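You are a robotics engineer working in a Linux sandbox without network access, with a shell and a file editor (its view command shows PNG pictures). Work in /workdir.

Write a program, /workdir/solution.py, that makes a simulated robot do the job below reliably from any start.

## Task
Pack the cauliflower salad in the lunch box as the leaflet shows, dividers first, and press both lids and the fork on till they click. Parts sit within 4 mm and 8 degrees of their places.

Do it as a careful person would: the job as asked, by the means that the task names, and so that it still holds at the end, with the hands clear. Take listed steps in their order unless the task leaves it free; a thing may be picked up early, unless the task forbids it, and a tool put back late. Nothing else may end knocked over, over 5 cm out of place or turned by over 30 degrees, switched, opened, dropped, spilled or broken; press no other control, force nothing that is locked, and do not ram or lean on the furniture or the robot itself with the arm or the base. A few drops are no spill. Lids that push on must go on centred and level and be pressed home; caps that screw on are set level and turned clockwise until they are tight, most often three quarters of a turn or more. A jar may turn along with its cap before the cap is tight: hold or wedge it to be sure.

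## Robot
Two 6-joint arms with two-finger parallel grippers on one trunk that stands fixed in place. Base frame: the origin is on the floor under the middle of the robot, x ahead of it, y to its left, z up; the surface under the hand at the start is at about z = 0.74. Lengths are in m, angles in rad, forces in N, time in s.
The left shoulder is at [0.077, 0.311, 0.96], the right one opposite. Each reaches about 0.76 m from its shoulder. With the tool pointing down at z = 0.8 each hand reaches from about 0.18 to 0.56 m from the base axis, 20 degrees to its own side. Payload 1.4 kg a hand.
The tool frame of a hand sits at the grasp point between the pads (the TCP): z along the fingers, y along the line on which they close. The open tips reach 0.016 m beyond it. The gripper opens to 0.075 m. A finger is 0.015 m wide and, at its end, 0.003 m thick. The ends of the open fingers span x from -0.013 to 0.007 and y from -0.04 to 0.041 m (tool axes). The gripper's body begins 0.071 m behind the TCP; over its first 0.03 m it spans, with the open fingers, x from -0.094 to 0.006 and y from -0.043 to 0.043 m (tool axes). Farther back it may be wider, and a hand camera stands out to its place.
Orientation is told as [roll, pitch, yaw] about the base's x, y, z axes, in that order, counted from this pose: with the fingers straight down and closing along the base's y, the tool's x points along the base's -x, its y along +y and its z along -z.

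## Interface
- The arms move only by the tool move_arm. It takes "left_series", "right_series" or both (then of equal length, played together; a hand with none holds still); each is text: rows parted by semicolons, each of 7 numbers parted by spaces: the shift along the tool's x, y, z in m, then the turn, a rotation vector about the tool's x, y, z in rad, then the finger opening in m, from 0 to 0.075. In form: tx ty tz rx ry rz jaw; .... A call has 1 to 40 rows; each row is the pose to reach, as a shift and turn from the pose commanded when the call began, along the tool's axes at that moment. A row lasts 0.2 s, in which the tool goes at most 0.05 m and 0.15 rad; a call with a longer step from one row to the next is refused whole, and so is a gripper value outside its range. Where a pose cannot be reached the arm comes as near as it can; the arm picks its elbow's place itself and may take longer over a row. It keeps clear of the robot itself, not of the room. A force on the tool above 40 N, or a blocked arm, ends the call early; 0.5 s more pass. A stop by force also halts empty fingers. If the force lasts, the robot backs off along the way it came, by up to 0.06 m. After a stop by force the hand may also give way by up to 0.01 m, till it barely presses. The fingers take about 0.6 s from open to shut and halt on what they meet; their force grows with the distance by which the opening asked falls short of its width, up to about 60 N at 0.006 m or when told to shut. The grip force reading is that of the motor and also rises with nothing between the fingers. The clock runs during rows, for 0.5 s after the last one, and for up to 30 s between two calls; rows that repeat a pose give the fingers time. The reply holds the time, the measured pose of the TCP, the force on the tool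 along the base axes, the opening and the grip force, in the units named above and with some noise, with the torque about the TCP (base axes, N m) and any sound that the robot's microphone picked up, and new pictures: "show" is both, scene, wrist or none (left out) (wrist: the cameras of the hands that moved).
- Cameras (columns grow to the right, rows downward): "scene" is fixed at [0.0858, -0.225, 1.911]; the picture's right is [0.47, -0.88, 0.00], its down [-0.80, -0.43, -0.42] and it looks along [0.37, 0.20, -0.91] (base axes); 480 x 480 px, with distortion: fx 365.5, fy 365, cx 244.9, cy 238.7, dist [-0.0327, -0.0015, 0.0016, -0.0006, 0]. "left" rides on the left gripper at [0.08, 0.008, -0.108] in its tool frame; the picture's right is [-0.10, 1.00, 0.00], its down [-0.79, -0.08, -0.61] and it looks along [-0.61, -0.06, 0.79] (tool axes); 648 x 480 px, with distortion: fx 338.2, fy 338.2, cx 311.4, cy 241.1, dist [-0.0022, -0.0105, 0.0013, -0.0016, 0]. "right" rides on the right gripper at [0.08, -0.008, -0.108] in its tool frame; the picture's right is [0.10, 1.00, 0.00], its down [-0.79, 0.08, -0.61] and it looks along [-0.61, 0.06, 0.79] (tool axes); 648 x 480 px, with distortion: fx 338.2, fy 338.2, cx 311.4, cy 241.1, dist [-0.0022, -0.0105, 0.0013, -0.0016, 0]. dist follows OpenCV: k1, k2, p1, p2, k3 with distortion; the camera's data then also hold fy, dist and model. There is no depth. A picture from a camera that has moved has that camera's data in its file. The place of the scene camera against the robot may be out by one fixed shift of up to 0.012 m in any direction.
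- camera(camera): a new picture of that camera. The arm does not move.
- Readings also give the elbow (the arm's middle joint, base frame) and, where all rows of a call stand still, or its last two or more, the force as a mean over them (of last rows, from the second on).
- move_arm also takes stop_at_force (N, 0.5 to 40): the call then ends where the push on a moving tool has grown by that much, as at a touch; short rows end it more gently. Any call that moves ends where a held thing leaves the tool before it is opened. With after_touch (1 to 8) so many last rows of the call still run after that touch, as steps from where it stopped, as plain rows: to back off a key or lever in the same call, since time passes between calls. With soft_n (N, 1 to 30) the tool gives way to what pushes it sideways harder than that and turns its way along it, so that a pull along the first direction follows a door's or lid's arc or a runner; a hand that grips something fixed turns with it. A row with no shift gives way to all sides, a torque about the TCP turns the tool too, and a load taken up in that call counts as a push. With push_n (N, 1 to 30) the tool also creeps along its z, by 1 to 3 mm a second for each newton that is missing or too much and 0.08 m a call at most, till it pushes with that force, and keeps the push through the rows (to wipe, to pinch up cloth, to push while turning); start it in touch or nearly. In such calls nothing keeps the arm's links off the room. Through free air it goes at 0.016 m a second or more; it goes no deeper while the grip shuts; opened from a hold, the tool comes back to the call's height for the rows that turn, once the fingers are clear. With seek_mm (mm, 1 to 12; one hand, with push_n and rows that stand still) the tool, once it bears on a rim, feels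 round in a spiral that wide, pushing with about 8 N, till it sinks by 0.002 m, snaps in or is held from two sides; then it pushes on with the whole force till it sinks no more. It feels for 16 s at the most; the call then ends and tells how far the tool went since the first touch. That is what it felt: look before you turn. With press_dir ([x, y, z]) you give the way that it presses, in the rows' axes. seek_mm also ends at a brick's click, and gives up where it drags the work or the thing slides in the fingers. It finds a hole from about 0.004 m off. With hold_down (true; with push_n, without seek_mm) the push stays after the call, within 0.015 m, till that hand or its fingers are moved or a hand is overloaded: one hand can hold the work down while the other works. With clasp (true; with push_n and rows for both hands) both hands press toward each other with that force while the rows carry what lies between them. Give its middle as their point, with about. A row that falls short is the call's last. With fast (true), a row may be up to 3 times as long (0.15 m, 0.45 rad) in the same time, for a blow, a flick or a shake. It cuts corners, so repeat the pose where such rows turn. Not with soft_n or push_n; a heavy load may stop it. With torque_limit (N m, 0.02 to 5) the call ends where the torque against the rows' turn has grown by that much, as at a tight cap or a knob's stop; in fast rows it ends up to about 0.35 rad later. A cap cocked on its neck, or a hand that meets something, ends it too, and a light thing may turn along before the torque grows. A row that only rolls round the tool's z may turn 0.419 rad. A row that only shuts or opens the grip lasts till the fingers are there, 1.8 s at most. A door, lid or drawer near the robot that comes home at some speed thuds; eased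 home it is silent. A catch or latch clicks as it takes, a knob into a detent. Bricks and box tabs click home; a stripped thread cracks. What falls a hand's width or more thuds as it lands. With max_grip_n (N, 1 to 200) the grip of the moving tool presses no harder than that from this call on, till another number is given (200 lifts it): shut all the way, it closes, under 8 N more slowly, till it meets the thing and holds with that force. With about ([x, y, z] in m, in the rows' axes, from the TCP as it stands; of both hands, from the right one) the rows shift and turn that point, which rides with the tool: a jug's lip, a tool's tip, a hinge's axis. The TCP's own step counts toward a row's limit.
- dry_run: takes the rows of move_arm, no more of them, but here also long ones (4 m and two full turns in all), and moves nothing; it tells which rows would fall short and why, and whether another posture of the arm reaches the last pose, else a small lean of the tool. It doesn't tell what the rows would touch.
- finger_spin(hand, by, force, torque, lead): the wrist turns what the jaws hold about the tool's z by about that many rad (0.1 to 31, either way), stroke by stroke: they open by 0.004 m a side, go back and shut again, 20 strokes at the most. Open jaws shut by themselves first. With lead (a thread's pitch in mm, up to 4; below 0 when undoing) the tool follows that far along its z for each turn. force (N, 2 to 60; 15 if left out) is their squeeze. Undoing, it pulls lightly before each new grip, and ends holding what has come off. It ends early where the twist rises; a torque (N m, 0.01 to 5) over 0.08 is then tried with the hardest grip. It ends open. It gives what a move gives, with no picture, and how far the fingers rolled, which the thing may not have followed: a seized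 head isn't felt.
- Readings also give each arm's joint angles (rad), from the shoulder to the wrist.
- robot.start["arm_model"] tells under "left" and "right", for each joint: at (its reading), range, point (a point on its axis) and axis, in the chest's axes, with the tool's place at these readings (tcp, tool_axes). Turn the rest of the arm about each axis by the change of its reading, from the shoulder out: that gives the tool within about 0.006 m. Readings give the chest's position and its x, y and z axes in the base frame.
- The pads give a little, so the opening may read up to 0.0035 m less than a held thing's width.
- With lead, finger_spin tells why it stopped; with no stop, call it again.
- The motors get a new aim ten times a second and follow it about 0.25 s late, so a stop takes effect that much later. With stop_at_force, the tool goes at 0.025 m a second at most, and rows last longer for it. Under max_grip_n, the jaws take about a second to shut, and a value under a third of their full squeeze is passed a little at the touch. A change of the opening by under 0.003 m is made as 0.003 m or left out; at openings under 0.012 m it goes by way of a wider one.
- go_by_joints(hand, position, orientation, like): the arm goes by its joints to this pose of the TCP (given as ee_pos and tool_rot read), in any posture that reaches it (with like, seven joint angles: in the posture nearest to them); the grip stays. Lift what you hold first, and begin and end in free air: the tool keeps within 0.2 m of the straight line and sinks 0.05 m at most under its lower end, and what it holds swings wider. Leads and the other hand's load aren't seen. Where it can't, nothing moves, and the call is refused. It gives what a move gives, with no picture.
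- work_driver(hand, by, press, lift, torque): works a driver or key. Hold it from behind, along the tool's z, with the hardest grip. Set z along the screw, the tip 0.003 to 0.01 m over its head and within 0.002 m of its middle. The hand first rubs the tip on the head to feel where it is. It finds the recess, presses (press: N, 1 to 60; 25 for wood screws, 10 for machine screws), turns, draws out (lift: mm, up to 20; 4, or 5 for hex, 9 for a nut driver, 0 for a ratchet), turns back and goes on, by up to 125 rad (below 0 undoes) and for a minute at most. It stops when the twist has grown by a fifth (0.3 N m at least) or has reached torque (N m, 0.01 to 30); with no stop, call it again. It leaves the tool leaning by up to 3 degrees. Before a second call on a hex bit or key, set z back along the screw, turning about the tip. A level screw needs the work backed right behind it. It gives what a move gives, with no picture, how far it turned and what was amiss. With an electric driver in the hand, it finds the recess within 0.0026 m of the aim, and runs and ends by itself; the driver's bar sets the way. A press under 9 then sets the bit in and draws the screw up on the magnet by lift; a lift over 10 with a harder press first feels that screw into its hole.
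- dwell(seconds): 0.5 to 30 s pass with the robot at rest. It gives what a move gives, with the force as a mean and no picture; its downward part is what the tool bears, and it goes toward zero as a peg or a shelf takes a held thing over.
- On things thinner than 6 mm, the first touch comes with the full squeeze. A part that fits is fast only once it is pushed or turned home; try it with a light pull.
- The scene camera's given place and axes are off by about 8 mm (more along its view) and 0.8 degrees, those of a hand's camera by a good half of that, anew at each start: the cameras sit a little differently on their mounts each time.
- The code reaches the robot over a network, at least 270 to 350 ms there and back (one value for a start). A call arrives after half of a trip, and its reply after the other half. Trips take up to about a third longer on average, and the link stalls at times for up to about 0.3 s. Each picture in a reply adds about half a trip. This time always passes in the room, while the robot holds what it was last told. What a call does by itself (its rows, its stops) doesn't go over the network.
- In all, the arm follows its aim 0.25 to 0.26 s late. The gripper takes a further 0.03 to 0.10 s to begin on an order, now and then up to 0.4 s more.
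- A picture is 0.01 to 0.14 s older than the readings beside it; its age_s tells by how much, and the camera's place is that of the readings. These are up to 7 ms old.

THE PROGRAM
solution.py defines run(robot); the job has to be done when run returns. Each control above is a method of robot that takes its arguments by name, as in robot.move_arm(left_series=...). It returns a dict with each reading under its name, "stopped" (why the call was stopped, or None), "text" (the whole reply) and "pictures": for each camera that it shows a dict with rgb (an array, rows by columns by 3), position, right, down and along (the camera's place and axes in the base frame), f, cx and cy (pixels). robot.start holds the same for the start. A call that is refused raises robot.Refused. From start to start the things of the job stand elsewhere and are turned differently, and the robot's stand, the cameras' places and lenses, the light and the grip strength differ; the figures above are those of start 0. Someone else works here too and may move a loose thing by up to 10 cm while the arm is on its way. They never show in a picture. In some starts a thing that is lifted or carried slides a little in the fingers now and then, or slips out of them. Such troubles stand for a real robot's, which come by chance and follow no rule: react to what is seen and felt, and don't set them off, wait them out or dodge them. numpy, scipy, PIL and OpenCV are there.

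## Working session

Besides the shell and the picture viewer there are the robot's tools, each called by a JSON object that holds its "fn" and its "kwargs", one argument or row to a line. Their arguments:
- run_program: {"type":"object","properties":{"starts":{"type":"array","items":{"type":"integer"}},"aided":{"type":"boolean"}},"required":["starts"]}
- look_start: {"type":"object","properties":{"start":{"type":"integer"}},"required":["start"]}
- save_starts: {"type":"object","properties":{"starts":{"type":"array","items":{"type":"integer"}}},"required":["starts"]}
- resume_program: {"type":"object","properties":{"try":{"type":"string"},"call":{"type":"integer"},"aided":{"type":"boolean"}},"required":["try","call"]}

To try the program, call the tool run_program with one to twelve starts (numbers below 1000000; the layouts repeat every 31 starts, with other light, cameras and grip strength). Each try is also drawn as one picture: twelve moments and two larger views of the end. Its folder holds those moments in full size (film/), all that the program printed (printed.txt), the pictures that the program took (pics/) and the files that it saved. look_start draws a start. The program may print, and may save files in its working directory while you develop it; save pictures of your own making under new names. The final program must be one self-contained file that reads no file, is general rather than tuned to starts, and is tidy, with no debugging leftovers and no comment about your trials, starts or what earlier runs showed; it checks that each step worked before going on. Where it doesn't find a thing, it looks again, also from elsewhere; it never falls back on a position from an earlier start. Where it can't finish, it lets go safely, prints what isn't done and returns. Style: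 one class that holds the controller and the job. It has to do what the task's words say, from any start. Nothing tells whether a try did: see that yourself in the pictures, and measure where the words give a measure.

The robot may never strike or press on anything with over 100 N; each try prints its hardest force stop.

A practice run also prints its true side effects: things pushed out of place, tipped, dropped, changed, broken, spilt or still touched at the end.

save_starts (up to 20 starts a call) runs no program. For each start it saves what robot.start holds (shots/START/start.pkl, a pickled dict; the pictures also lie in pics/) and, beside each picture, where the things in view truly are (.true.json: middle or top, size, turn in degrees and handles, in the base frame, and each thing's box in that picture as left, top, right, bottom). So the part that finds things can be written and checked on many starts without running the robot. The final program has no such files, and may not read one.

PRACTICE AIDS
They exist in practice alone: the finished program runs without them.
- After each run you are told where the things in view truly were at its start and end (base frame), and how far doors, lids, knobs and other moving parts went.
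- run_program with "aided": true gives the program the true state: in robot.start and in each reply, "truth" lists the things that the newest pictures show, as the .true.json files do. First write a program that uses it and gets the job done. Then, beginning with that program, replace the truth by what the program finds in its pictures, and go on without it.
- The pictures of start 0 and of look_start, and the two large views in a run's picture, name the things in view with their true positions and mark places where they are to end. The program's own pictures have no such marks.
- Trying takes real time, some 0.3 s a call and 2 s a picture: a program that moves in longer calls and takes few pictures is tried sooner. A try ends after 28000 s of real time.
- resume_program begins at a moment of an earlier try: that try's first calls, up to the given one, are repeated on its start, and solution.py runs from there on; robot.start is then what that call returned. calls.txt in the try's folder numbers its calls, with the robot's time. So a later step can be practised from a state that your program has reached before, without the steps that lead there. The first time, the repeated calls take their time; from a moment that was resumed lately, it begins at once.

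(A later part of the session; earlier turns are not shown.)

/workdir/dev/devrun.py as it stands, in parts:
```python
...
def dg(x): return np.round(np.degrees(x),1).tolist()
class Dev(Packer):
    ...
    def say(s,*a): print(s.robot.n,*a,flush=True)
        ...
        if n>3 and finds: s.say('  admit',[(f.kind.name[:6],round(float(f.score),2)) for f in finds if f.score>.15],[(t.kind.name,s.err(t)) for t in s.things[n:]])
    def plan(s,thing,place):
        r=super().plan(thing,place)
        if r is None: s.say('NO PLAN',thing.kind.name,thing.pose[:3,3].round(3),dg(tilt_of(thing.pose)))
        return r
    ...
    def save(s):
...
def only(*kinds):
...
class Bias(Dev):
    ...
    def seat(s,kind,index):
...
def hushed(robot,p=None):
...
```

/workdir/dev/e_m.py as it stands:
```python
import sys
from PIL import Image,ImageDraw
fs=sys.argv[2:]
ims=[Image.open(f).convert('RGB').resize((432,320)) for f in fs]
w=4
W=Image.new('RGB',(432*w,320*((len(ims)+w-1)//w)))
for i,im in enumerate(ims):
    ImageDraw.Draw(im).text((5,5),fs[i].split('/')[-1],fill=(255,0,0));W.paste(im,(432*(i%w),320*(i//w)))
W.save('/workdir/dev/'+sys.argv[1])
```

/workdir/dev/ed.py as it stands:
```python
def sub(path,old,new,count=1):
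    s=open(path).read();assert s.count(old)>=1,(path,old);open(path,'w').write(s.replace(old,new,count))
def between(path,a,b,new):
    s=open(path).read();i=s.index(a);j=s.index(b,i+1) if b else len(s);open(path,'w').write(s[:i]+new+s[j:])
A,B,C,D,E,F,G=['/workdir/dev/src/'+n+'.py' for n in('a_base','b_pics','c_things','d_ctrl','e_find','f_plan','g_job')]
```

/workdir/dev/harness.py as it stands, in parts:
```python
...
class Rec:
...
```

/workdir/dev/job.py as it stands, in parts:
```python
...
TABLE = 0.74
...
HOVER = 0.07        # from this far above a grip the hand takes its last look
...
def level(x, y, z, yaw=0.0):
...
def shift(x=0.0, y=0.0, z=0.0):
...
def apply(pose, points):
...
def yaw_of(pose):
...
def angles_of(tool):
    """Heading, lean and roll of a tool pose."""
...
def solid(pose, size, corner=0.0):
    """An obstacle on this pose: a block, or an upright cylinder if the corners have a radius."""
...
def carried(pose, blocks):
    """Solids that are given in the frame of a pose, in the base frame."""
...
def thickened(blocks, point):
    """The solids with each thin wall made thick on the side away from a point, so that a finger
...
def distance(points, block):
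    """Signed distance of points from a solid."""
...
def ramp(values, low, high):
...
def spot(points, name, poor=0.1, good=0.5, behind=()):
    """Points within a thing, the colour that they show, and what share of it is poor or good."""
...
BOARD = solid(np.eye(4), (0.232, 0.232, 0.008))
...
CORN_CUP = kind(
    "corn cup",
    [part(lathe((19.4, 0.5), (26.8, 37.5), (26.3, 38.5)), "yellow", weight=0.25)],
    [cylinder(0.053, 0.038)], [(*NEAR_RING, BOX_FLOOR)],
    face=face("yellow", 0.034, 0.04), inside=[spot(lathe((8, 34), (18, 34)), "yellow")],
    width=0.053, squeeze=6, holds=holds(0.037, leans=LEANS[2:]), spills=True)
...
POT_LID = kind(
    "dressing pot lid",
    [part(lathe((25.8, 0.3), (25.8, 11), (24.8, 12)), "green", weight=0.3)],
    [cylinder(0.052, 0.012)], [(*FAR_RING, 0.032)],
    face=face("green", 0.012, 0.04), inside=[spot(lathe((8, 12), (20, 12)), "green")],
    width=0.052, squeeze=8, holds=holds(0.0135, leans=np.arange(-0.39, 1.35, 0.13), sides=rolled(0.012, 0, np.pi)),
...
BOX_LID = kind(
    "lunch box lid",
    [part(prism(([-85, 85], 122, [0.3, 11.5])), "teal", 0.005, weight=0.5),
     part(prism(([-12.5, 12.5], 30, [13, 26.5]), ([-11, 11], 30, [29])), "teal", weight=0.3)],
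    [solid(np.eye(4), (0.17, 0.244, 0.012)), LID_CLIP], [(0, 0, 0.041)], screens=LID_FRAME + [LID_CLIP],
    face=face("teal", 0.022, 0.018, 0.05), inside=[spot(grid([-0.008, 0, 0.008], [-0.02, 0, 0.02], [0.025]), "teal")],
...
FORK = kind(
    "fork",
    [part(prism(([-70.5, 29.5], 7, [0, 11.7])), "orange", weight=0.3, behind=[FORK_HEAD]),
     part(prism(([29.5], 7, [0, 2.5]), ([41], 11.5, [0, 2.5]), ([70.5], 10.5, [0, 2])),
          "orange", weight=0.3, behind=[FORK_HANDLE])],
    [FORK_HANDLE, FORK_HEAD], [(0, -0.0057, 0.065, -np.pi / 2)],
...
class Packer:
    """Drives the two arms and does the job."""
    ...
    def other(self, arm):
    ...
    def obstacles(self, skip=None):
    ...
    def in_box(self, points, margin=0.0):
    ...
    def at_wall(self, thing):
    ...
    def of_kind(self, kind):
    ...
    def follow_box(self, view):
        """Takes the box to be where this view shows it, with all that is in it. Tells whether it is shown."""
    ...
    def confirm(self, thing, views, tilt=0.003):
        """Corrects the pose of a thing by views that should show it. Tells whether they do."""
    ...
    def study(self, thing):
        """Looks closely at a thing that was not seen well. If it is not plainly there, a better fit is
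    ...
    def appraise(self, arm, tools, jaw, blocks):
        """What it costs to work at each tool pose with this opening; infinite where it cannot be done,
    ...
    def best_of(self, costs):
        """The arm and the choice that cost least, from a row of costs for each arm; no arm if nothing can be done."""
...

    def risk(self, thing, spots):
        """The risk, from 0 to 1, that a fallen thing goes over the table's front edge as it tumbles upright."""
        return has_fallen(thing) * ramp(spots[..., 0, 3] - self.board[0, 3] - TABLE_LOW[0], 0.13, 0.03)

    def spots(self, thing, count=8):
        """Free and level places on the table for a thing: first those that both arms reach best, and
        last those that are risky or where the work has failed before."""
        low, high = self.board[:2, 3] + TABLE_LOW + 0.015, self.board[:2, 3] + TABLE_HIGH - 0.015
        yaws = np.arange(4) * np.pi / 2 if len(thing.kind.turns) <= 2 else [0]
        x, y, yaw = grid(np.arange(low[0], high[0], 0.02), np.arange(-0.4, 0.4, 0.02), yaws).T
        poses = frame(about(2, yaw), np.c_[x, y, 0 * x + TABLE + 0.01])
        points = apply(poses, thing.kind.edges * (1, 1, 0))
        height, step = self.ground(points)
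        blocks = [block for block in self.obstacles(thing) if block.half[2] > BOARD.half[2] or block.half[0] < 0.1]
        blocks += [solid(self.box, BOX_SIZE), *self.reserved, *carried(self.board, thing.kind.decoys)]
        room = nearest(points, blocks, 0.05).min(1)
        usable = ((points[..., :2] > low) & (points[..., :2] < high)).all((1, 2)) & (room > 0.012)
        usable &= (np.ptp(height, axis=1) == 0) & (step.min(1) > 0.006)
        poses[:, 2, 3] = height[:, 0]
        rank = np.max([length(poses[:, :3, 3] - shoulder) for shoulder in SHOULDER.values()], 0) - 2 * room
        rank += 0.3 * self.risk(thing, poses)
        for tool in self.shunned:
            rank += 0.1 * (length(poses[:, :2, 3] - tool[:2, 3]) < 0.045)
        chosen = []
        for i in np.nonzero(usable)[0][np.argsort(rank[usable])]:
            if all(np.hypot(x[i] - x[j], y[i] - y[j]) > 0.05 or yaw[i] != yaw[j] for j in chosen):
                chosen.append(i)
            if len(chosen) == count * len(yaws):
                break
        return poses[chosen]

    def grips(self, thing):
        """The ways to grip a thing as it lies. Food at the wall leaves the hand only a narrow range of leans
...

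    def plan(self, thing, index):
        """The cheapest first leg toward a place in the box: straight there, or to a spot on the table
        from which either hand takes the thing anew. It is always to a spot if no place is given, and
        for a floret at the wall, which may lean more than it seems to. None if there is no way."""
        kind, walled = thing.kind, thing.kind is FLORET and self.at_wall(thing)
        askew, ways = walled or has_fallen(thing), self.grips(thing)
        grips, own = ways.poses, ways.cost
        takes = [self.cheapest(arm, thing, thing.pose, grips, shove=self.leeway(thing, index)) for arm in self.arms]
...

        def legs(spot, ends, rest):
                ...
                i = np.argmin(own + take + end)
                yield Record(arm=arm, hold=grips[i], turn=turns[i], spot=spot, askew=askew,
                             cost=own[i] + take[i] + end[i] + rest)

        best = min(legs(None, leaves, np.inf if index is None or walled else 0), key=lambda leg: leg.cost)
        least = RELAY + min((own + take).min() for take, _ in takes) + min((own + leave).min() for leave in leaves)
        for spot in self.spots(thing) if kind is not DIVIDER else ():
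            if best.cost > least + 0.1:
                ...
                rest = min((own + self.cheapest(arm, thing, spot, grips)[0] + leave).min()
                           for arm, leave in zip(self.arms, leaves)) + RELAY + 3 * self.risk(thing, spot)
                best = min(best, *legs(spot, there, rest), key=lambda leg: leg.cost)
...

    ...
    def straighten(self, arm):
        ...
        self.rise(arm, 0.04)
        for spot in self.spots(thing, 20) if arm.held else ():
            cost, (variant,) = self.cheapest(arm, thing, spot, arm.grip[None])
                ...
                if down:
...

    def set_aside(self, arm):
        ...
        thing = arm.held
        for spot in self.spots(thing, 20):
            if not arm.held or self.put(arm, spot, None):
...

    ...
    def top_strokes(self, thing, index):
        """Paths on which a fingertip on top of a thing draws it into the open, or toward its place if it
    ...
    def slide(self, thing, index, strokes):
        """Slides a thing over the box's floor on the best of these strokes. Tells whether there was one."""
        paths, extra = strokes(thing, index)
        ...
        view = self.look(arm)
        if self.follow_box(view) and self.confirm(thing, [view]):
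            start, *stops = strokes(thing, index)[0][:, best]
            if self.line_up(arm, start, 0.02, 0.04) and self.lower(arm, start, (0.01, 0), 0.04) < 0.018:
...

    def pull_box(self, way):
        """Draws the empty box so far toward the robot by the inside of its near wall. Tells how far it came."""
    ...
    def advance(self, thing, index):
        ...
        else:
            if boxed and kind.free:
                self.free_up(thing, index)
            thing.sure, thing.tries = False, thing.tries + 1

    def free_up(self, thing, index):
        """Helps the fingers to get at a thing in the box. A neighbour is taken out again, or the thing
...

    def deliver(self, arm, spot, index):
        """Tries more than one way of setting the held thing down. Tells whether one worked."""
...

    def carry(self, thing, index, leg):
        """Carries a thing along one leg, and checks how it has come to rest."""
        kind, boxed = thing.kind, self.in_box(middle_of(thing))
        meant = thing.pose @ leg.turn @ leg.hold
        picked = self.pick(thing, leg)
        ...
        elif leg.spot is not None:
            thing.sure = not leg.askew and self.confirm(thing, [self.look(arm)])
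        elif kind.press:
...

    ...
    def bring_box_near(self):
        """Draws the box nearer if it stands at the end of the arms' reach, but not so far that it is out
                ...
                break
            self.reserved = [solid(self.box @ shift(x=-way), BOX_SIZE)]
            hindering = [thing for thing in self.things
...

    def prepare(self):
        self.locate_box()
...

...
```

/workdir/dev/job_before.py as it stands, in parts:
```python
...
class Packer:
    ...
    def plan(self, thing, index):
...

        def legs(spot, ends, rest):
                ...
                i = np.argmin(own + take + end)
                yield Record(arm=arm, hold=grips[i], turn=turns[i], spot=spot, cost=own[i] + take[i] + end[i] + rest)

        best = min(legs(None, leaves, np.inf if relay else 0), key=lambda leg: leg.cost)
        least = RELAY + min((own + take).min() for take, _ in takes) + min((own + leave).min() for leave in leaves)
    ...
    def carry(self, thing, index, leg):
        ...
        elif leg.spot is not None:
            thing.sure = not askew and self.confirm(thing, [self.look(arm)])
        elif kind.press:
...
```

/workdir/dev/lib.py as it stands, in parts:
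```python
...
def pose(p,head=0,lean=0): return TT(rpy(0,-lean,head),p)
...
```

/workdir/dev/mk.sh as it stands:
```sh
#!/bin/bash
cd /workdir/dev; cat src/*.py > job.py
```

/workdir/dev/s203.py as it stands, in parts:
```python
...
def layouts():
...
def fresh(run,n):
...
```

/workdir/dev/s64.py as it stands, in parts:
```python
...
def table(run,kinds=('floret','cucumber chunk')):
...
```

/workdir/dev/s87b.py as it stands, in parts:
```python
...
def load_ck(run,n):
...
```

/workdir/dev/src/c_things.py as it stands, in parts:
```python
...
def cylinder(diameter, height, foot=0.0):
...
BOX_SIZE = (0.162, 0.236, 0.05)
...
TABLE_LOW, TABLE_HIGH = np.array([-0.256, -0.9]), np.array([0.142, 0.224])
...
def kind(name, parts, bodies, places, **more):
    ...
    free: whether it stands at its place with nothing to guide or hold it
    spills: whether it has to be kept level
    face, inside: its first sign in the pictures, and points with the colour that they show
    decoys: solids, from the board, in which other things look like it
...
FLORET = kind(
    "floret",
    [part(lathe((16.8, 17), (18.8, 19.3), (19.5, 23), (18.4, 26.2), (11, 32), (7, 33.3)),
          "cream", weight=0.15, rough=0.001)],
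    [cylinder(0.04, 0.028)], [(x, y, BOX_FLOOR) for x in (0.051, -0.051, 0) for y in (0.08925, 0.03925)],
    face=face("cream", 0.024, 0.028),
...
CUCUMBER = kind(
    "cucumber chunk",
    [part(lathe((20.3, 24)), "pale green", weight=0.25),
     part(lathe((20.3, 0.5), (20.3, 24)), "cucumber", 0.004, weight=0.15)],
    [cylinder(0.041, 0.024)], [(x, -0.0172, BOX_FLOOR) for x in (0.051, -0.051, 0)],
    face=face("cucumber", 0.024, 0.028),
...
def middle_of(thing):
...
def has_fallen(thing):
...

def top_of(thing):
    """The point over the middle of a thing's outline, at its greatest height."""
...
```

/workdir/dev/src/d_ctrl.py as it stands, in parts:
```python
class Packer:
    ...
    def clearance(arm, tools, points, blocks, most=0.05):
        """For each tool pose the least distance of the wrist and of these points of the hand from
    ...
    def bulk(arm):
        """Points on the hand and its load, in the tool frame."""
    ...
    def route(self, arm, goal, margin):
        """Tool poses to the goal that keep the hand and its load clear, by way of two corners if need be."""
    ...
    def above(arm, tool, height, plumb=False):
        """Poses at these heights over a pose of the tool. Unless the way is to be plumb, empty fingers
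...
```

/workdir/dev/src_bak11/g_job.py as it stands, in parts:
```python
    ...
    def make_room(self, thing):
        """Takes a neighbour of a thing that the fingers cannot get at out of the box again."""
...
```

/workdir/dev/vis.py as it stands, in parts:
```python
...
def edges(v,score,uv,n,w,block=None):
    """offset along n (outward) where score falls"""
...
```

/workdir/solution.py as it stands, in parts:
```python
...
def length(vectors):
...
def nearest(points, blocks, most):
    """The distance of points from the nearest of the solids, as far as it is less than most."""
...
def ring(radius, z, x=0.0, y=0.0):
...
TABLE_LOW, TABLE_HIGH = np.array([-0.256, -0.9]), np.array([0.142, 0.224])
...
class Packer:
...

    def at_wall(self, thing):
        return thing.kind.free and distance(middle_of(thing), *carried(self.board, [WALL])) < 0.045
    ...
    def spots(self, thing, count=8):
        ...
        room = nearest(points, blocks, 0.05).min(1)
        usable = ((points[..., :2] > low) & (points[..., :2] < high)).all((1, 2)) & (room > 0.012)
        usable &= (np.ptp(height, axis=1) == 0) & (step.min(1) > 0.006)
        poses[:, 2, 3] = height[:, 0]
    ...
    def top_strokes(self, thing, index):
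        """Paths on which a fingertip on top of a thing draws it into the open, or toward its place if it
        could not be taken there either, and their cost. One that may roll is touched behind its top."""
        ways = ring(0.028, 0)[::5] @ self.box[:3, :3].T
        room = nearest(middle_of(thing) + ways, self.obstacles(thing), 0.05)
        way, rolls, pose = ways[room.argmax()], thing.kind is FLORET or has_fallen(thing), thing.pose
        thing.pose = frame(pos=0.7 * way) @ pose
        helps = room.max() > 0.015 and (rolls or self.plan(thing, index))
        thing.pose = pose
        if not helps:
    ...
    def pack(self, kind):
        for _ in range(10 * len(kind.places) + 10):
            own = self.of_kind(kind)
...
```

```bash
cd /workdir/dev; cat > e_.py <<'E'
from ed import *
between(F,'    def risk(self, thing, spots):','        low, high = self.board[:2, 3] + TABLE_LOW + 0.015','''    def askew(self, thing):
        """Whether a thing may tumble as it is set down: it has fallen over, or it is a floret at the wall,
        which may lean more than it seems to."""
        return has_fallen(thing) or thing.kind is FLORET and self.at_wall(thing)

    def spots(self, thing, count=8):
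        """Free and level places on the table for a thing, each with the risk, from 0 to 1, that it tumbles
        over the front edge or against something. First come those that both arms reach best, and last
        those that are risky or where the work has failed before."""
''')
sub(F,'''        rank += 0.3 * self.risk(thing, poses)
''','''        cramped = ramp(np.minimum(room, step.min(1)), 0.05, 0.01)
        risk = self.askew(thing) * np.maximum(ramp(x - low[0], 0.115, 0.015), 0.7 * cramped)
        rank += 0.3 * risk
''')
sub(F,'        return poses[chosen]\n','        return zip(poses[chosen], risk[chosen])\n')
sub(F,'''        for a floret at the wall, which may lean more than it seems to. None if there is no way."""
        kind, walled = thing.kind, thing.kind is FLORET and self.at_wall(thing)
        askew, ways = walled or has_fallen(thing), self.grips(thing)
''','''        for a floret at the wall. None if there is no way."""
        relay = index is None or thing.kind is FLORET and self.at_wall(thing)
        kind, ways = thing.kind, self.grips(thing)
''')
sub(F,'''                yield Record(arm=arm, hold=grips[i], turn=turns[i], spot=spot, askew=askew,
                             cost=own[i] + take[i] + end[i] + rest)
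''','''                yield Record(arm=arm, hold=grips[i], turn=turns[i], spot=spot, cost=own[i] + take[i] + end[i] + rest)
''')
sub(F,'np.inf if index is None or walled else 0','np.inf if relay else 0')
sub(F,'for spot in self.spots(thing) if kind','for spot, risk in self.spots(thing) if kind')
sub(F,'RELAY + 3 * self.risk(thing, spot)','RELAY + 4 * risk')
sub(F,'for spot in self.spots(thing, 20) if arm.held','for spot, _ in self.spots(thing, 20) if arm.held')
sub(F,'for spot in self.spots(thing, 20):','for spot, _ in self.spots(thing, 20):')
sub(F,'"""Slides a thing over the box\'s floor on the best of these strokes. Tells whether there was one."""','"""Slides a thing along on the best of these strokes. Tells whether there was one."""')
sub(F,'''        if self.follow_box(view) and self.confirm(thing, [view]):
            start, *stops''','''        if (not self.in_box(middle_of(thing)) or self.follow_box(view)) and self.confirm(thing, [view]):
            start, *stops''')
sub(G,'''        kind, boxed = thing.kind, self.in_box(middle_of(thing))
        meant =''','''        kind, boxed, askew = thing.kind, self.in_box(middle_of(thing)), self.askew(thing)
        meant =''')
sub(G,'not leg.askew and','not askew and')
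sub(G,'''            if boxed and kind.free:
                self.free_up(thing, index)
''','''            if boxed and kind.free:
                self.free_in_box(thing, index)
            elif not boxed and thing.tries:
                self.free_on_table(thing, index)
''')
between(G,'    def free_up(self, thing, index):','    def deliver(','''    def make_room(self, zone, things):
        """Sets aside the thing that lies deepest within a zone, of those that can be taken. Tells whether there was one."""
        self.reserved, leg = [zone], None
        for thing in sorted(things, key=lambda thing: gap_to(thing, zone)):
            leg = gap_to(thing, zone) < 0 and self.plan(thing, None)
            if leg:
                thing.place = None
                self.carry(thing, None, leg) if thing.sure else self.study(thing)
                break
        self.reserved = []
        return bool(leg)

    def free_in_box(self, thing, index):
        """Helps the fingers to get at food in the box. A neighbour is taken out again, or the food is
        drawn into the open, which may tip an upright floret and is a last resort for that."""
        if thing.kind is CUCUMBER and thing.tries % 10 < 8 and self.slide(thing, index, self.top_strokes):
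            return
        others = [other for other in self.of_kind(thing.kind) if other is not thing and self.in_box(middle_of(other))]
        if not self.make_room(around(thing, 0.06), others) and (has_fallen(thing) or thing.tries > 4):
            self.slide(thing, index, self.top_strokes)

    def free_on_table(self, thing, index):
        """Helps the fingers to get at a thing on the table. The neighbours are set aside, first the close
        ones, and if there are none, a small thing is drawn into the open."""
        others = [other for other in self.things if other is not thing and other.place is None]
        if not self.make_room(around(thing, min(0.05 + 0.02 * thing.tries, 0.16)), others) and thing.kind.slides:
            self.slide(thing, index, self.top_strokes)

''')
between(G,'            self.reserved = [solid(self.box @ shift(x=-way), BOX_SIZE)]','    def prepare(self):','''            zone = solid(self.box @ shift(x=-way, z=-0.007), np.add(BOX_SIZE, 0.014))
            hindering = [thing for thing in self.things if gap_to(thing, zone) < 0]
            if not hindering:
                allowed -= self.pull_box(way)
            elif not self.make_room(zone, hindering):
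                self.study(hindering[0])

''')
sub(C,'''def top_of(thing):''','''def around(thing, radius):
    """The zone within this radius of a thing."""
    return carried(level(*middle_of(thing)[:2], 0), [cylinder(2 * radius, 2)])[0]


def gap_to(thing, zone):
    return distance(apply(thing.pose, thing.kind.edges), zone).min()


def top_of(thing):''')
sub(C,'''    spills: whether it has to be kept level
''','''    spills, slides: whether it has to be kept level, and whether a fingertip on its top may draw it along
''')
E
python e_.py; grep -n "usual = dict" -A3 src/c_things.py; grep -n "around" src/*.py | grep -v '"""' | head -20
```

```text
134:    usual = dict(held_parts=parts, screens=bodies, free=False, spills=False, turns=ROUND, falls=(), fallen_holds=None,
135-                 shoves=(0.0,), slacks=[NO_SLACK] * len(places), table_slack=NO_SLACK, rest=0.0, descent=(0.012, 0),
136-                 nudges=np.zeros((2, 2)), press=None, slips=(), decoys=[LEAFLET])
137-    return Record(name=name, parts=parts, bodies=bodies, places=[level(*place) for place in places], edges=edges,
src/a_base.py:294:    along, around = grid([0.055, 0.091], np.arange(8) * np.pi / 4).T[..., None]
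src/a_base.py:295:    return wrist + along * axis + 0.031 * (np.cos(around) * across + np.sin(around) * np.cross(axis, across))
src/a_base.py:308:    around = np.linspace(0, 2 * np.pi, 10, endpoint=False)
src/a_base.py:312:    rest += [np.c_[-44 + r * np.cos(around), r * np.sin(around), 0 * around + h]
src/b_pics.py:311:        inside, around = gap < 0, (gap > 0.012) & (gap < 0.022)
src/b_pics.py:312:        kernel = np.float32(inside / inside.sum() - 0.8 * around / around.sum())
src/c_things.py:6:    around = np.linspace(0, 2 * np.pi, 40, endpoint=False)
src/c_things.py:7:    return np.c_[x + radius * np.cos(around), y + radius * np.sin(around), z + 0 * around]
src/c_things.py:244:def around(thing, radius):
src/e_find.py:192:    def look_around(self, point):
src/e_find.py:211:        views = self.look_around(middle)
src/g_job.py:69:        if not self.make_room(around(thing, 0.06), others) and (has_fallen(thing) or thing.tries > 4):
src/g_job.py:76:        if not self.make_room(around(thing, min(0.05 + 0.02 * thing.tries, 0.16)), others) and thing.kind.slides:
src/g_job.py:135:        views = self.look_around(np.mean([middle_of(thing) for thing in things], 0))
```

```bash
cd /workdir/dev; cat > e_.py <<'E'
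from ed import *
between(C,'def around(thing, radius):','def top_of(thing):','''def zone_of(thing, radius):
    """The upright column of this radius around a thing."""
    return carried(shift(*middle_of(thing)[:2]), [cylinder(2 * radius, 2.0)])[0]


def within(zone, things):
    """The things that reach into a zone, the deepest first."""
    gaps = [distance(apply(thing.pose, thing.kind.edges), zone).min() for thing in things]
    return [things[i] for i in np.argsort(gaps) if gaps[i] < 0]


''')
sub(C,'''    spills, slides: whether it has to be kept level, and whether a fingertip on its top may draw it along
''','''    spills: whether it has to be kept level
''')
sub(D,'        self.reserved = []\n','')
sub(F,'def spots(self, thing, count=8):','def spots(self, thing, count, reserved=()):')
sub(F,'*self.reserved,','*reserved,')
sub(F,'def plan(self, thing, index):','def plan(self, thing, index, reserved=()):')
sub(F,'in self.spots(thing) if kind','in self.spots(thing, 8, reserved) if kind')
sub(F,'''        for a floret at the wall. None if there is no way."""''','''        for a floret at the wall. Reserved zones stay free. None if there is no way."""''')
between(G,'    def make_room(self, zone, things):','    def free_in_box(','''    def make_room(self, zone, things):
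        """Goes one step toward clearing a zone of these things. Tells whether there was one to go."""
        for thing in within(zone, things):
            if not thing.sure:
                self.study(thing)
                return True
            leg = self.plan(thing, None, [zone])
            if leg:
                thing.place = None
                self.carry(thing, None, leg)
                return True
        return False

''')
sub(G,'around(thing, 0.06)','zone_of(thing, 0.06)')
between(G,'        if not self.make_room(around(thing, min(','    def deliver(','''        small = thing.kind in (FLORET, CUCUMBER, POT_LID, FORK)
        if not self.make_room(zone_of(thing, min(0.05 + 0.02 * thing.tries, 0.16)), others) and small:
            self.slide(thing, index, self.top_strokes)

''')
between(G,'            hindering = [thing for thing in self.things if gap_to','    def prepare(self):','''            hindering = within(zone, self.things)
            if not hindering:
                allowed -= self.pull_box(way)
            elif not self.make_room(zone, hindering):
                self.study(hindering[0])

''')
E
python e_.py; ./mk.sh; sed -i 's/def plan(s,thing,place):/def plan(s,thing,place,*a):/; s/r=super().plan(thing,place)$/r=super().plan(thing,place,*a)/' devrun.py; grep -n "def plan" -A2 devrun.py
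cat > s214.py <<'E'
from s203 import *
def tell(s):
    s.carry=lambda t,i,leg:print('   carry',t.kind.name,t.pose[:2,3].round(3),leg.arm.side,round(leg.cost,1),None if leg.spot is None else leg.spot[:3,3].round(3))
    s.study=lambda t:print('   study',t.kind.name)
def leg_of(s,t,i=0):
    t0=time.time();leg=Packer.plan(s,t,i);return (leg and (leg.arm.side,round(leg.cost,1),None if leg.spot is None else (leg.spot[:3,3].round(3),dg(yaw_of(leg.spot)))),round(time.time()-t0,1))
def stroke(s,t):
    paths,extra=s.top_strokes(t,0);blocks=thickened(s.obstacles(t),middle_of(t))
    arm,b=s.best_of([2*s.appraise(a,paths,0,blocks).max(0)+extra for a in s.arms])
    return arm and (arm.side,paths[:,b,:3,3],dg(angles_of(paths[0,b])))
if __name__=='__main__':
    s=fresh('069_start29',79);tell(s);t=[t for t in s.things if s.at_wall(t)][0]
    s.things=[o for o in s.things if o is t or o.kind is not FLORET]
    for o in s.things: o.sure=True
    print('wall floret',leg_of(s,t),[(p[:3,3].round(2).tolist(),round(r,2)) for p,r in s.spots(t,8)])
    for k in range(8):
        t.pose=level(.282,.168,TABLE)@FLORET.falls[k];t.tries=1;print(k,leg_of(s,t));s.slide=lambda *a:print('slide')
    s.free_on_table(t,0);print(stroke(s,t))
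    s.things=[o for o in s.things if o.kind is not CORN_CUP]
    for k in range(8):
        t.pose=level(.282,.168,TABLE)@FLORET.falls[k];print(k,leg_of(s,t))
    run,n=layouts()[28];s=fresh(run,n);tell(s);t=s.of_kind(FORK)[0];l=s.of_kind(BOX_LID)[0];l.pose=s.seat(BOX_LID,0);l.fast=True;l.place=0;s.things=[t,l]
    t.pose=s.box@level(.02,-.005,.053,-np.pi/2)@FORK.falls[2];print('fork on side',leg_of(s,t))
    t.pose=s.box@level(.02,-.005,.053,-np.pi/2)@FORK.falls[3];print('fork on side',leg_of(s,t))
    t.pose=s.board@level(-BOARD.half[0]-.0075,-BOARD.half[1],0,-np.pi/2);print('fork at board',leg_of(s,t),stroke(s,t))
    s=load_ck('065_start30',73);s.say=lambda *a:0;tell(s);s.pull_box=lambda w:print('pull',w) or w;s.bring_box_near()
E
OMP_NUM_THREADS=1 python s214.py
```

```text
75:    def plan(s,thing,place,*a):
76-        r=super().plan(thing,place,*a)
77-        if r is None: s.say('NO PLAN',thing.kind.name,thing.pose[:3,3].round(3),dg(tilt_of(thing.pose)))
wall floret (('left', np.float64(7.0), (array([0.447, 0.32 , 0.748]), 0.0)), 13.3) [([0.35, -0.16, 0.74], np.float32(-0.0)), ([0.41, -0.16, 0.74], np.float32(0.08)), ([0.31, -0.2, 0.74], np.float32(0.15)), ([0.27, 0.06, 0.74], np.float32(0.55)), ([0.31, -0.26, 0.74], np.float32(0.15)), ([0.31, -0.32, 0.74], np.float32(0.15)), ([0.45, 0.32, 0.75], np.float32(-0.0)), ([0.27, -0.16, 0.74], np.float32(0.55))]
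0 (('left', np.float64(9.1), (array([0.447, 0.32 , 0.748]), 0.0)), 8.1)
1 (('left', np.float64(4.8), (array([0.447, 0.32 , 0.748]), 0.0)), 8.0)
2 (('left', np.float64(5.8), (array([0.447, 0.32 , 0.748]), 0.0)), 7.8)
3 (('left', np.float64(6.9), None), 1.5)
4 (('left', np.float64(20.6), (array([0.447, 0.32 , 0.748]), 0.0)), 8.2)
5 (('left', np.float64(8.1), (array([0.447, 0.32 , 0.748]), 0.0)), 8.1)
6 (('left', np.float64(8.0), (array([0.447, 0.32 , 0.748]), 0.0)), 8.1)
7 (('right', np.float64(8.9), (array([ 0.347, -0.16 ,  0.74 ]), 0.0)), 8.1)
   carry corn cup [0.238 0.146] left 1.5 [0.267 0.06  0.74 ]
('left', array([[0.283, 0.157, 0.783],
       [0.283, 0.192, 0.783]]), [20.0, 2.9, 0.0])
0 (('left', np.float64(8.0), (array([0.447, 0.32 , 0.748]), 0.0)), 7.9)
1 (('left', np.float64(4.8), (array([0.447, 0.32 , 0.748]), 0.0)), 7.9)
2 (('left', np.float64(3.7), None), 8.8)
3 (('left', np.float64(3.6), None), 1.9)
4 (('right', np.float64(18.7), (array([ 0.347, -0.16 ,  0.74 ]), 0.0)), 8.2)
5 (('right', np.float64(5.8), (array([ 0.347, -0.16 ,  0.74 ]), 0.0)), 8.3)
6 (('left', np.float64(4.7), None), 8.3)
7 (('right', np.float64(4.9), (array([ 0.347, -0.16 ,  0.74 ]), 0.0)), 8.4)Traceback (most recent call last):
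  File "/workdir/dev/s214.py", line 22, in <module>
    run,n=layouts()[28];s=fresh(run,n);tell(s);t=s.of_kind(FORK)[0];l=s.of_kind(BOX_LID)[0];l.pose=s.seat(BOX_LID,0);l.fast=True;l.place=0;s.things=[t,l]
          ~~~~~~~~~^^^^
KeyError: 28
```

```bash
cd /workdir; python dev/e_m.py a.png runs/070_start370/pics/{297,307,309,311,315,317,389,391,393,397,399,401,405,407,409,412}_left.png; sed -n '335,400p' runs/070_start370/calls.txt | awk '{printf "%s:%s:%s ",$1,$2,substr($4,1,3)}'; cat runs/070_start370/pics/389_left.json | head -c 600
```

```text
335:928.5:cam 336:933.5:mov 337:934.0:cam 338:958.1:mov 339:966.6:mov 340:967.0:cam 341:972.5:mov 342:972.9:cam 343:977.6:mov 344:978.0:cam 345:1001.4:mov 346:1009.9:mov 347:1010.3:cam 348:1015.8:mov 349:1016.1:cam 350:1021.1:mov 351:1021.5:cam 352:1046.0:mov 353:1054.7:mov 354:1055.1:cam 355:1060.6:mov 356:1061.0:cam 357:1066.0:mov 358:1066.4:cam 359:1088.6:mov 360:1097.1:mov 361:1097.5:cam 362:1103.0:mov 363:1103.4:cam 364:1108.3:mov 365:1108.7:cam 366:1131.5:mov 367:1139.9:mov 368:1140.3:cam 369:1145.9:mov 370:1146.2:cam 371:1151.0:mov 372:1151.4:cam 373:1159.2:mov 374:1167.8:mov 375:1168.1:cam 376:1173.6:mov 377:1174.0:cam 378:1179.2:mov 379:1179.5:cam 380:1187.4:mov 381:1196.0:mov 382:1196.4:cam 383:1201.9:mov 384:1202.3:cam 385:1207.0:mov 386:1207.4:cam 387:1215.0:mov 388:1223.7:mov 389:1224.1:cam 390:1229.6:mov 391:1230.1:cam 392:1234.7:mov 393:1235.1:cam 394:1242.4:mov 395:1251.1:mov 396:1251.5:cam 397:1256.9:mov 398:1257.3:cam 399:1262.2:mov 400:1262.6:cam {"position": [0.2373, 0.3333, 0.8761], "right": [0.9831, 0.1788, 0.0371], "down": [0.0229, -0.3226, 0.9463], "along": [0.1812, -0.9295, -0.3212], "f": 338.2, "cx": 311.4, "cy": 241.1, "fy": 338.2, "dist": [-0.0022, -0.0105, 0.0013, -0.0016, 0], "model": "radial",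 "age_s": 0.098}
```

View /workdir/dev/a.png

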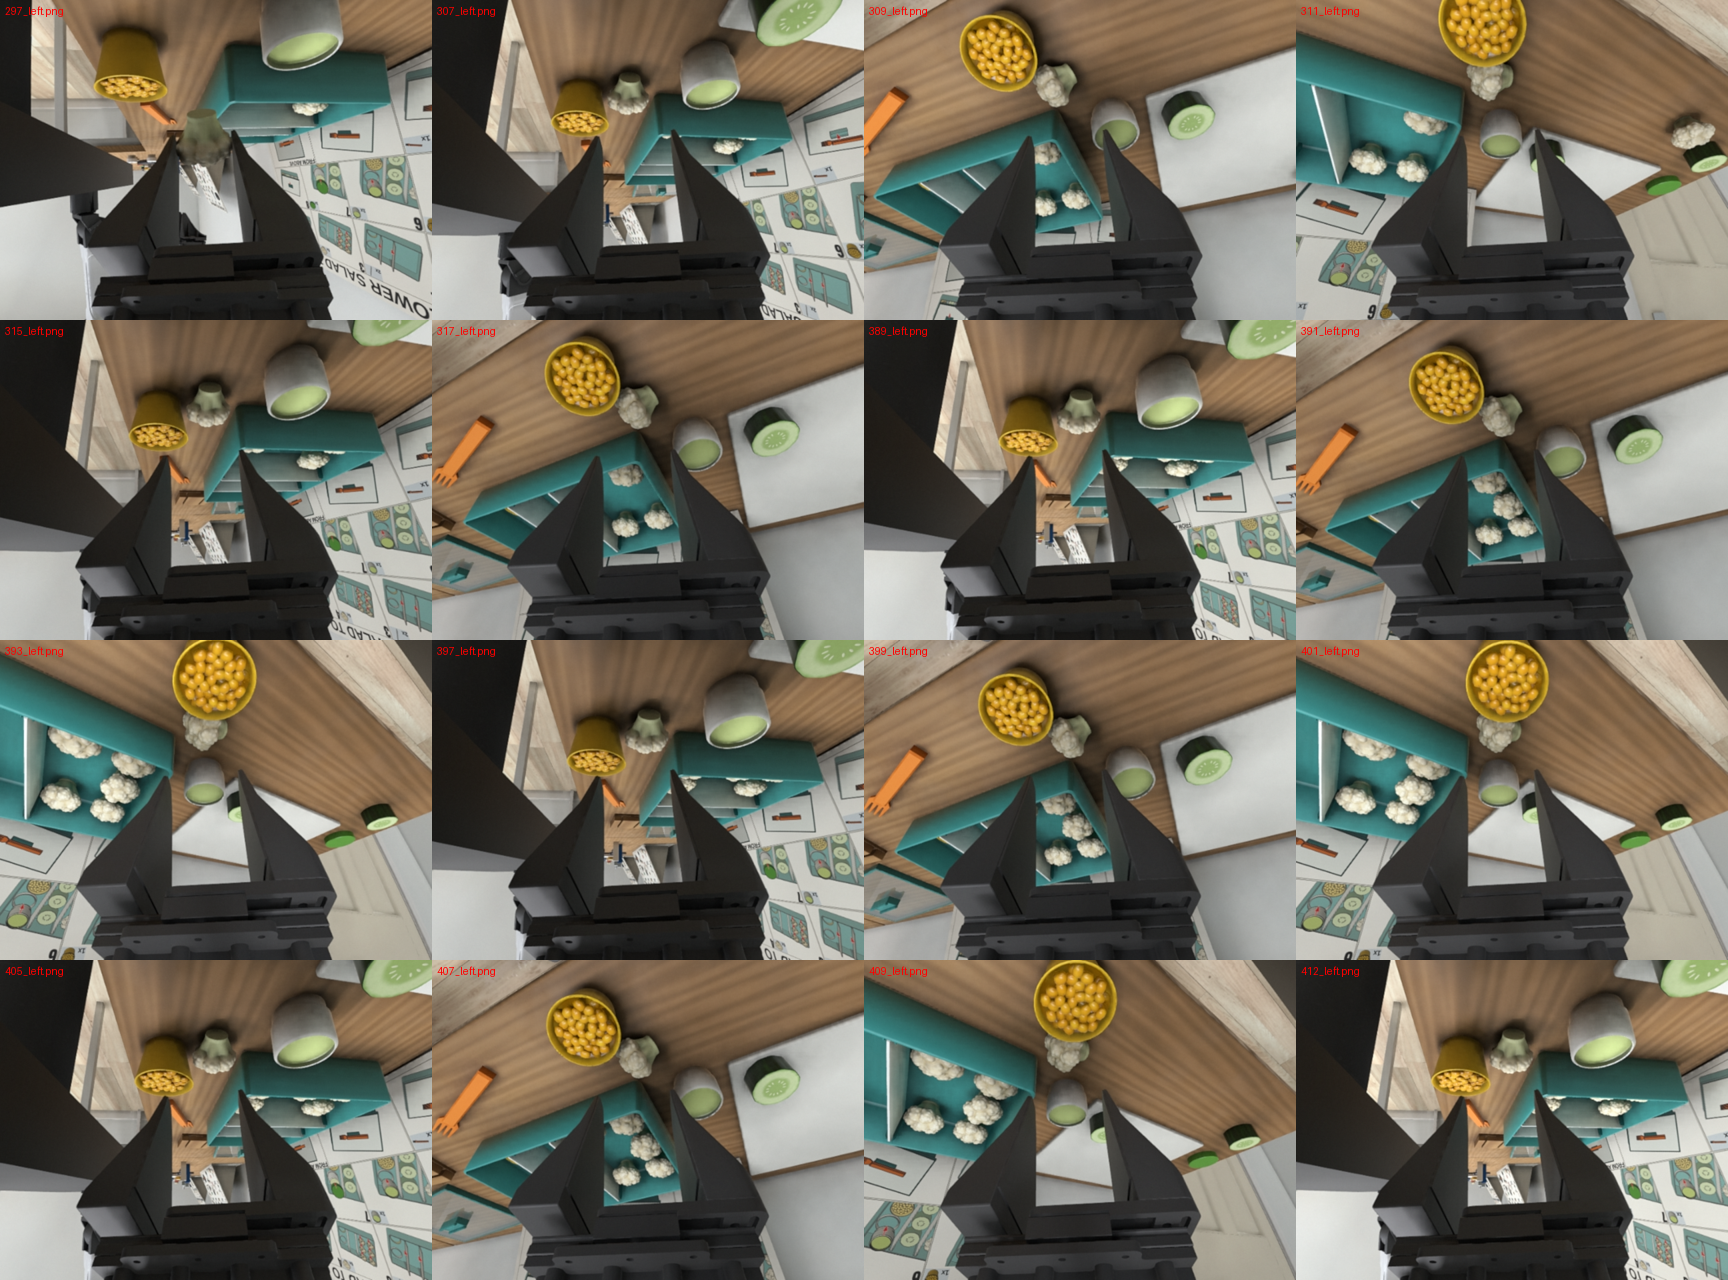

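```bash
cd /workdir/dev; sed -n 196,276p src/d_ctrl.py; cat > s215.py <<'E'
from s214 import *
s=fresh('069_start29',79);tell(s);t=[t for t in s.things if s.at_wall(t)][0]
for i,o in enumerate([o for o in s.of_kind(FLORET) if o is not t]): o.pose=s.seat(FLORET,i);o.place=i
for o in s.things: o.sure=True
def job(a):
    e,yaw=a;s.left.errors,s.right.errors=E[e]
    t.pose=level(.282,.168,TABLE,np.radians(yaw))@FLORET.falls[0];leg=Packer.plan(s,t,5)
    if not leg: return e,yaw,None
    goal=s.above(leg.arm,t.pose@leg.turn@leg.hold,HOVER)
    return e,yaw,leg.arm.side,round(leg.cost,1),leg.spot is None,dg(angles_of(goal)),s.route(leg.arm,goal,.015) is not None,mm(s.clearance(leg.arm,goal,s.bulk(leg.arm),s.obstacles()))
with Pool(2) as p:
    for r in p.imap(job,[(e,y) for e in range(3) for y in (235,250,265,280,300,315)]): print(r)
E
OMP_NUM_THREADS=1 python s215.py
```

```text
    def stretch(self, arm, start, end):
        """Tool poses from start to end: on a line, or by the joints where that is out of reach
        and nothing can spill."""
        step, turn = (0.02, 0.07) if arm.held else (0.03, 0.09)
        path, (a, b) = line(start, end, step, turn), self.joints(arm, np.array([start, end]))
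        may_tilt = not (arm.held and arm.held.kind.spills)
        if self.reach(arm, path).min() < -0.015 and np.isfinite(b - a).all() and may_tilt:
            share = eased(max(len(path) / 1.25, np.abs(b - a).max() / turn))
            return true_tool(arm.side, arm.errors, a + share * (b - a))
        return path

    def route(self, arm, goal, margin):
        """Tool poses to the goal that keep the hand and its load clear, by way of two corners if need be."""
        start, points, blocks = self.tool(arm), self.bulk(arm), self.obstacles(arm.held)
        ends = np.array([start, goal])
        spare = self.clearance(arm, ends, points, blocks) - 0.002
        detours = [[]]
        for back, rise in sorted(grid([0, 0.04, 0.08, 0.13, 0.2], [0, 0.03, 0.07]), key=length)[1:]:
            top, front = max(start[2, 3], goal[2, 3]) + rise, max(start[0, 3], goal[0, 3]) - back
            corners = [frame(end[:3, :3], (min(end[0, 3], front), end[1, 3], top)) for end in (start, goal)]
            detours += [corners, corners[:1], corners[1:]]
        best, best_room = None, -np.inf
        for corners in detours:
            stops = [start] + corners + [goal]
            path = np.vstack([self.stretch(arm, a, b) for a, b in zip(stops, stops[1:])])
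            jump = np.abs(np.diff(self.joints(arm, path), axis=0)).max(initial=0)
            if self.reach(arm, path).min() < -0.015 or jump > 0.35:
                continue
            room = self.clearance(arm, path, points, blocks, margin + 0.005)
            need = np.minimum(margin, (spare + 0.15 * length(path[:, None, :3, 3] - ends[:, :3, 3])).min(1))
            if (room >= need).all():
                return path
            if (room >= np.minimum(need, need / 2)).all() and (room - need).min() > best_room:
                best, best_room = path, (room - need).min()
        return best

    def travel(self, arm, goal, margin=0.015):
        """Goes to a pose through free air, by way of the arm's own side if need be, and with the other
        arm out of the way. Tells whether it got there."""
        self.park(self.other(arm))
        path = self.route(arm, goal, margin)
        if path is None and not arm.parked:
            self.park(arm)
            path = self.route(arm, goal, margin)
        arm.parked = arm.slipped = False
        return path is not None and not self.drive(arm, path)

    def park(self, arm):
        """Takes the arm back to its side; a load stays level."""
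        sign = 1 if arm is self.left else -1
        for _ in range(3):
            if not arm.parked:
                lean, roll = angles_of(self.tool(arm))[1:] if arm.held else (0.25, 0.0)
                path = self.route(arm, frame(attitude(sign * 0.5, lean, roll), (0.31, sign * 0.46, 0.98)), 0.03)
                if path is None:
                    self.rise(arm, 0.03)
                else:
                    arm.parked = not self.drive(arm, path)

    @staticmethod
    def above(arm, tool, height, plumb=False):
        """Poses at these heights over a pose of the tool. Unless the way is to be plumb, empty fingers
        first slide in their own plane, past what is between them."""
        across = tool[:3, 1]
        slant = np.zeros(3) if arm.held or plumb else across * (1, 1, 0) * across[2] / (across[2] ** 2 - 1)
        return frame(pos=np.multiply.outer(height, UP) + np.multiply.outer(np.minimum(height, 0.025), slant)) @ tool

    def rise(self, arm, height=HOVER, plumb=False):
        """Lifts the tool: by the shoulder alone where the straight way out from among the things is out of reach."""
        start = self.tool(arm)
        path = self.above(arm, start, line(start, raised(start, height), step=0.008)[:, 2, 3] - start[2, 3], plumb)
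        path = path[np.logical_and.accumulate(self.reach(arm, path) > -0.02)]
        if len(path):
            self.drive(arm, path)
        rest = min(start[2, 3] + height, TABLE + 0.17) - self.tool(arm)[2, 3]
        if rest > height / 2 > len(path) * 0.008:
            self.swing(arm, rest)

    # ------------------------------------------------------------------------------ looking

(0, 235, 'left', np.float64(6.2), False, [-162.1, -0.5, -25.8], True, 18.4)
(0, 250, 'left', np.float64(4.3), False, [45.2, 20.6, 17.4], True, 18.9)
(0, 265, 'left', np.float64(4.7), False, [44.8, 19.5, 16.9], True, 19.2)
(0, 280, None)
(0, 300, None)
(0, 315, 'left', np.float64(7.6), False, [-168.7, -0.9, -35.1], True, 15.7)
(1, 235, 'left', np.float64(6.5), False, [55.0, 26.5, 11.5], True, 22.3)
(1, 250, 'left', np.float64(4.3), False, [45.2, 20.6, 17.4], True, 18.9)
(1, 265, 'left', np.float64(4.8), False, [44.8, 19.5, 16.9], True, 19.2)
(1, 280, None)
(1, 300, None)
(1, 315, 'left', np.float64(17.4), True, [-27.6, -7.1, 1.3], True, 44.8)
(2, 235, 'left', np.float64(6.5), False, [55.0, 26.5, 11.5], True, 22.3)
(2, 250, 'left', np.float64(4.3), False, [45.2, 20.6, 17.4], True, 18.9)
(2, 265, 'left', np.float64(4.8), False, [44.8, 19.5, 16.9], True, 19.2)
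(2, 280, None)
(2, 300, None)
(2, 315, 'right', np.float64(6.2), False, [-179.1, 25.0, -19.1], True, 35.8)
```

```bash
cd /workdir/dev; cat > s216.py <<'E'
from s214 import *
if sys.argv[1]=='a':
    s=fresh('069_start29',79);tell(s);t=[t for t in s.things if s.at_wall(t)][0]
    for i,o in enumerate([o for o in s.of_kind(FLORET) if o is not t]): o.pose=s.seat(FLORET,i);o.place=i
    for o in s.things: o.sure=True
    c=s.carry
    def carry(o,i,leg): c(o,i,leg);o.pose=leg.spot
    s.carry=carry;s.slide=lambda t,*a:print('   slide',stroke(s,t))
    t.pose=level(.282,.168,TABLE,np.radians(290))@FLORET.falls[0]
    for t.tries in (1,2,3):
        r=leg_of(s,t,5);print(r)
        if r[0]: break
        s.free_on_table(t,5)
    s=load_ck('065_start30',73);s.say=lambda *a:0;tell(s);c=s.carry;s.carry=carry;s.pull_box=lambda w:print('pull',w) or w;s.bring_box_near()
else:
    L=layouts();k=[k for k in (12,20,22,6) if k in L][0];print(k)
    run,n=L[k];s=fresh(run,n);tell(s);t=s.of_kind(FORK)[0];l=s.of_kind(BOX_LID)[0];l.pose=s.seat(BOX_LID,0);l.fast=True;l.place=0;s.things=[t,l]
    t.pose=s.box@level(.02,-.005,.053,-np.pi/2)@FORK.falls[2];print('fork on side',leg_of(s,t))
    t.pose=s.box@level(.02,-.005,.053,-np.pi/2)@FORK.falls[3];print('fork on side',leg_of(s,t))
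    t.pose=s.board@level(-BOARD.half[0]-.0075,-BOARD.half[1],0,-np.pi/2);print('fork at board',t.pose[:3,3],leg_of(s,t),stroke(s,t))
E
(OMP_NUM_THREADS=1 python s216.py a > o1.txt 2>&1 &  OMP_NUM_THREADS=1 python s216.py b > o2.txt 2>&1; wait); cat o1.txt o2.txt
```

```text
(None, 2.4)
   carry corn cup [0.238 0.146] left 1.5 [0.267 0.06  0.74 ]
(('right', np.float64(3.6), (array([ 0.307, -0.2  ,  0.74 ]), 0.0)), 9.6)
   carry fork [ 0.465 -0.103] right 1.8 [ 0.429 -0.04   0.74 ]
pull 0.04
12
fork on side (('left', np.float64(7.8), (array([0.428, 0.22 , 0.74 ]), 0.0)), 3.2)
fork on side (('left', np.float64(7.0), (array([0.428, 0.22 , 0.74 ]), 180.0)), 3.1)
fork at board [0.426 0.292 0.74 ] (('left', np.float64(4.6), None), 1.2) ('left', array([[0.425, 0.266, 0.757],
       [0.397, 0.266, 0.757]]), [90.0, 0.6, 0.0])
```

```bash
cd /workdir/dev; cat > e_.py <<'E'
from ed import *
sub(E,'''    def at_wall(self, thing):''','''    def inland(self, points):
        """How far points lie within the table's edges."""
        spots = points[..., :2] - self.board[:2, 3]
        return np.minimum(spots - TABLE_LOW, TABLE_HIGH - spots).min(-1)

    def at_wall(self, thing):''')
sub(F,'''        usable = ((points[..., :2] > low) & (points[..., :2] < high)).all((1, 2)) & (room > 0.012)
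''','''        usable = (self.inland(points).min(1) > 0.015) & (room > 0.012)
''')
sub(F,'''        """Paths on which a fingertip on top of a thing draws it into the open, or toward its place if it
        could not be taken there either, and their cost. One that may roll is touched behind its top."""
        ways = ring(0.028, 0)[::5] @ self.box[:3, :3].T
        room = nearest(middle_of(thing) + ways, self.obstacles(thing), 0.05)
''','''        """Paths on which a fingertip on top of a thing draws it into the open, or in the box toward its place
        if it could not be taken there either, and their cost. One that may roll is touched behind its top."""
        middle, ways = middle_of(thing), ring(0.028, 0)[::5] @ self.box[:3, :3].T
        room = np.minimum(nearest(middle + ways, self.obstacles(thing), 0.05), self.inland(middle + ways) - 0.02)
''')
sub(F,'''        helps = room.max() > 0.015 and (rolls or self.plan(thing, index))
''','''        helps = not self.in_box(middle) or room.max() > 0.015 and (rolls or self.plan(thing, index))
''')
sub(G,'for _ in range(10 * len(kind.places) + 10):','for _ in range(10 * len(kind.places) + 30):')
E
python e_.py; ./mk.sh; cat > sol_nook.py <<'E'
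import sys; sys.path.insert(0,'/workdir/dev')
from devrun import *
class T(only(FORK)):
    """Practice only: draws things over the table and sets the cups aside."""
    def pack(s,kind):
        if kind is not FORK: return
        s.save()
        for k in (FORK,POT_LID,CUCUMBER,FLORET):
            t=min(s.of_kind(k),key=lambda t:t.pose[0,3])
            if not t.sure: s.study(t)
            s.say('FROM',k.name,middle_of(t).round(3));s.slide(t,0,s.top_strokes);s.say('MEANT',middle_of(t).round(3));s.study(t);s.say('NOW',middle_of(t).round(3))
        t=min(s.of_kind(FLORET),key=lambda t:length(middle_of(t)-middle_of(s.of_kind(CORN_CUP)[0])));t.tries=6
        for _ in range(2): s.free_on_table(t,0)
def run(robot): hushed(robot,T(Rec(robot)))
E
cp sol_nook.py ../solution.py
```

```text
(no output)
```

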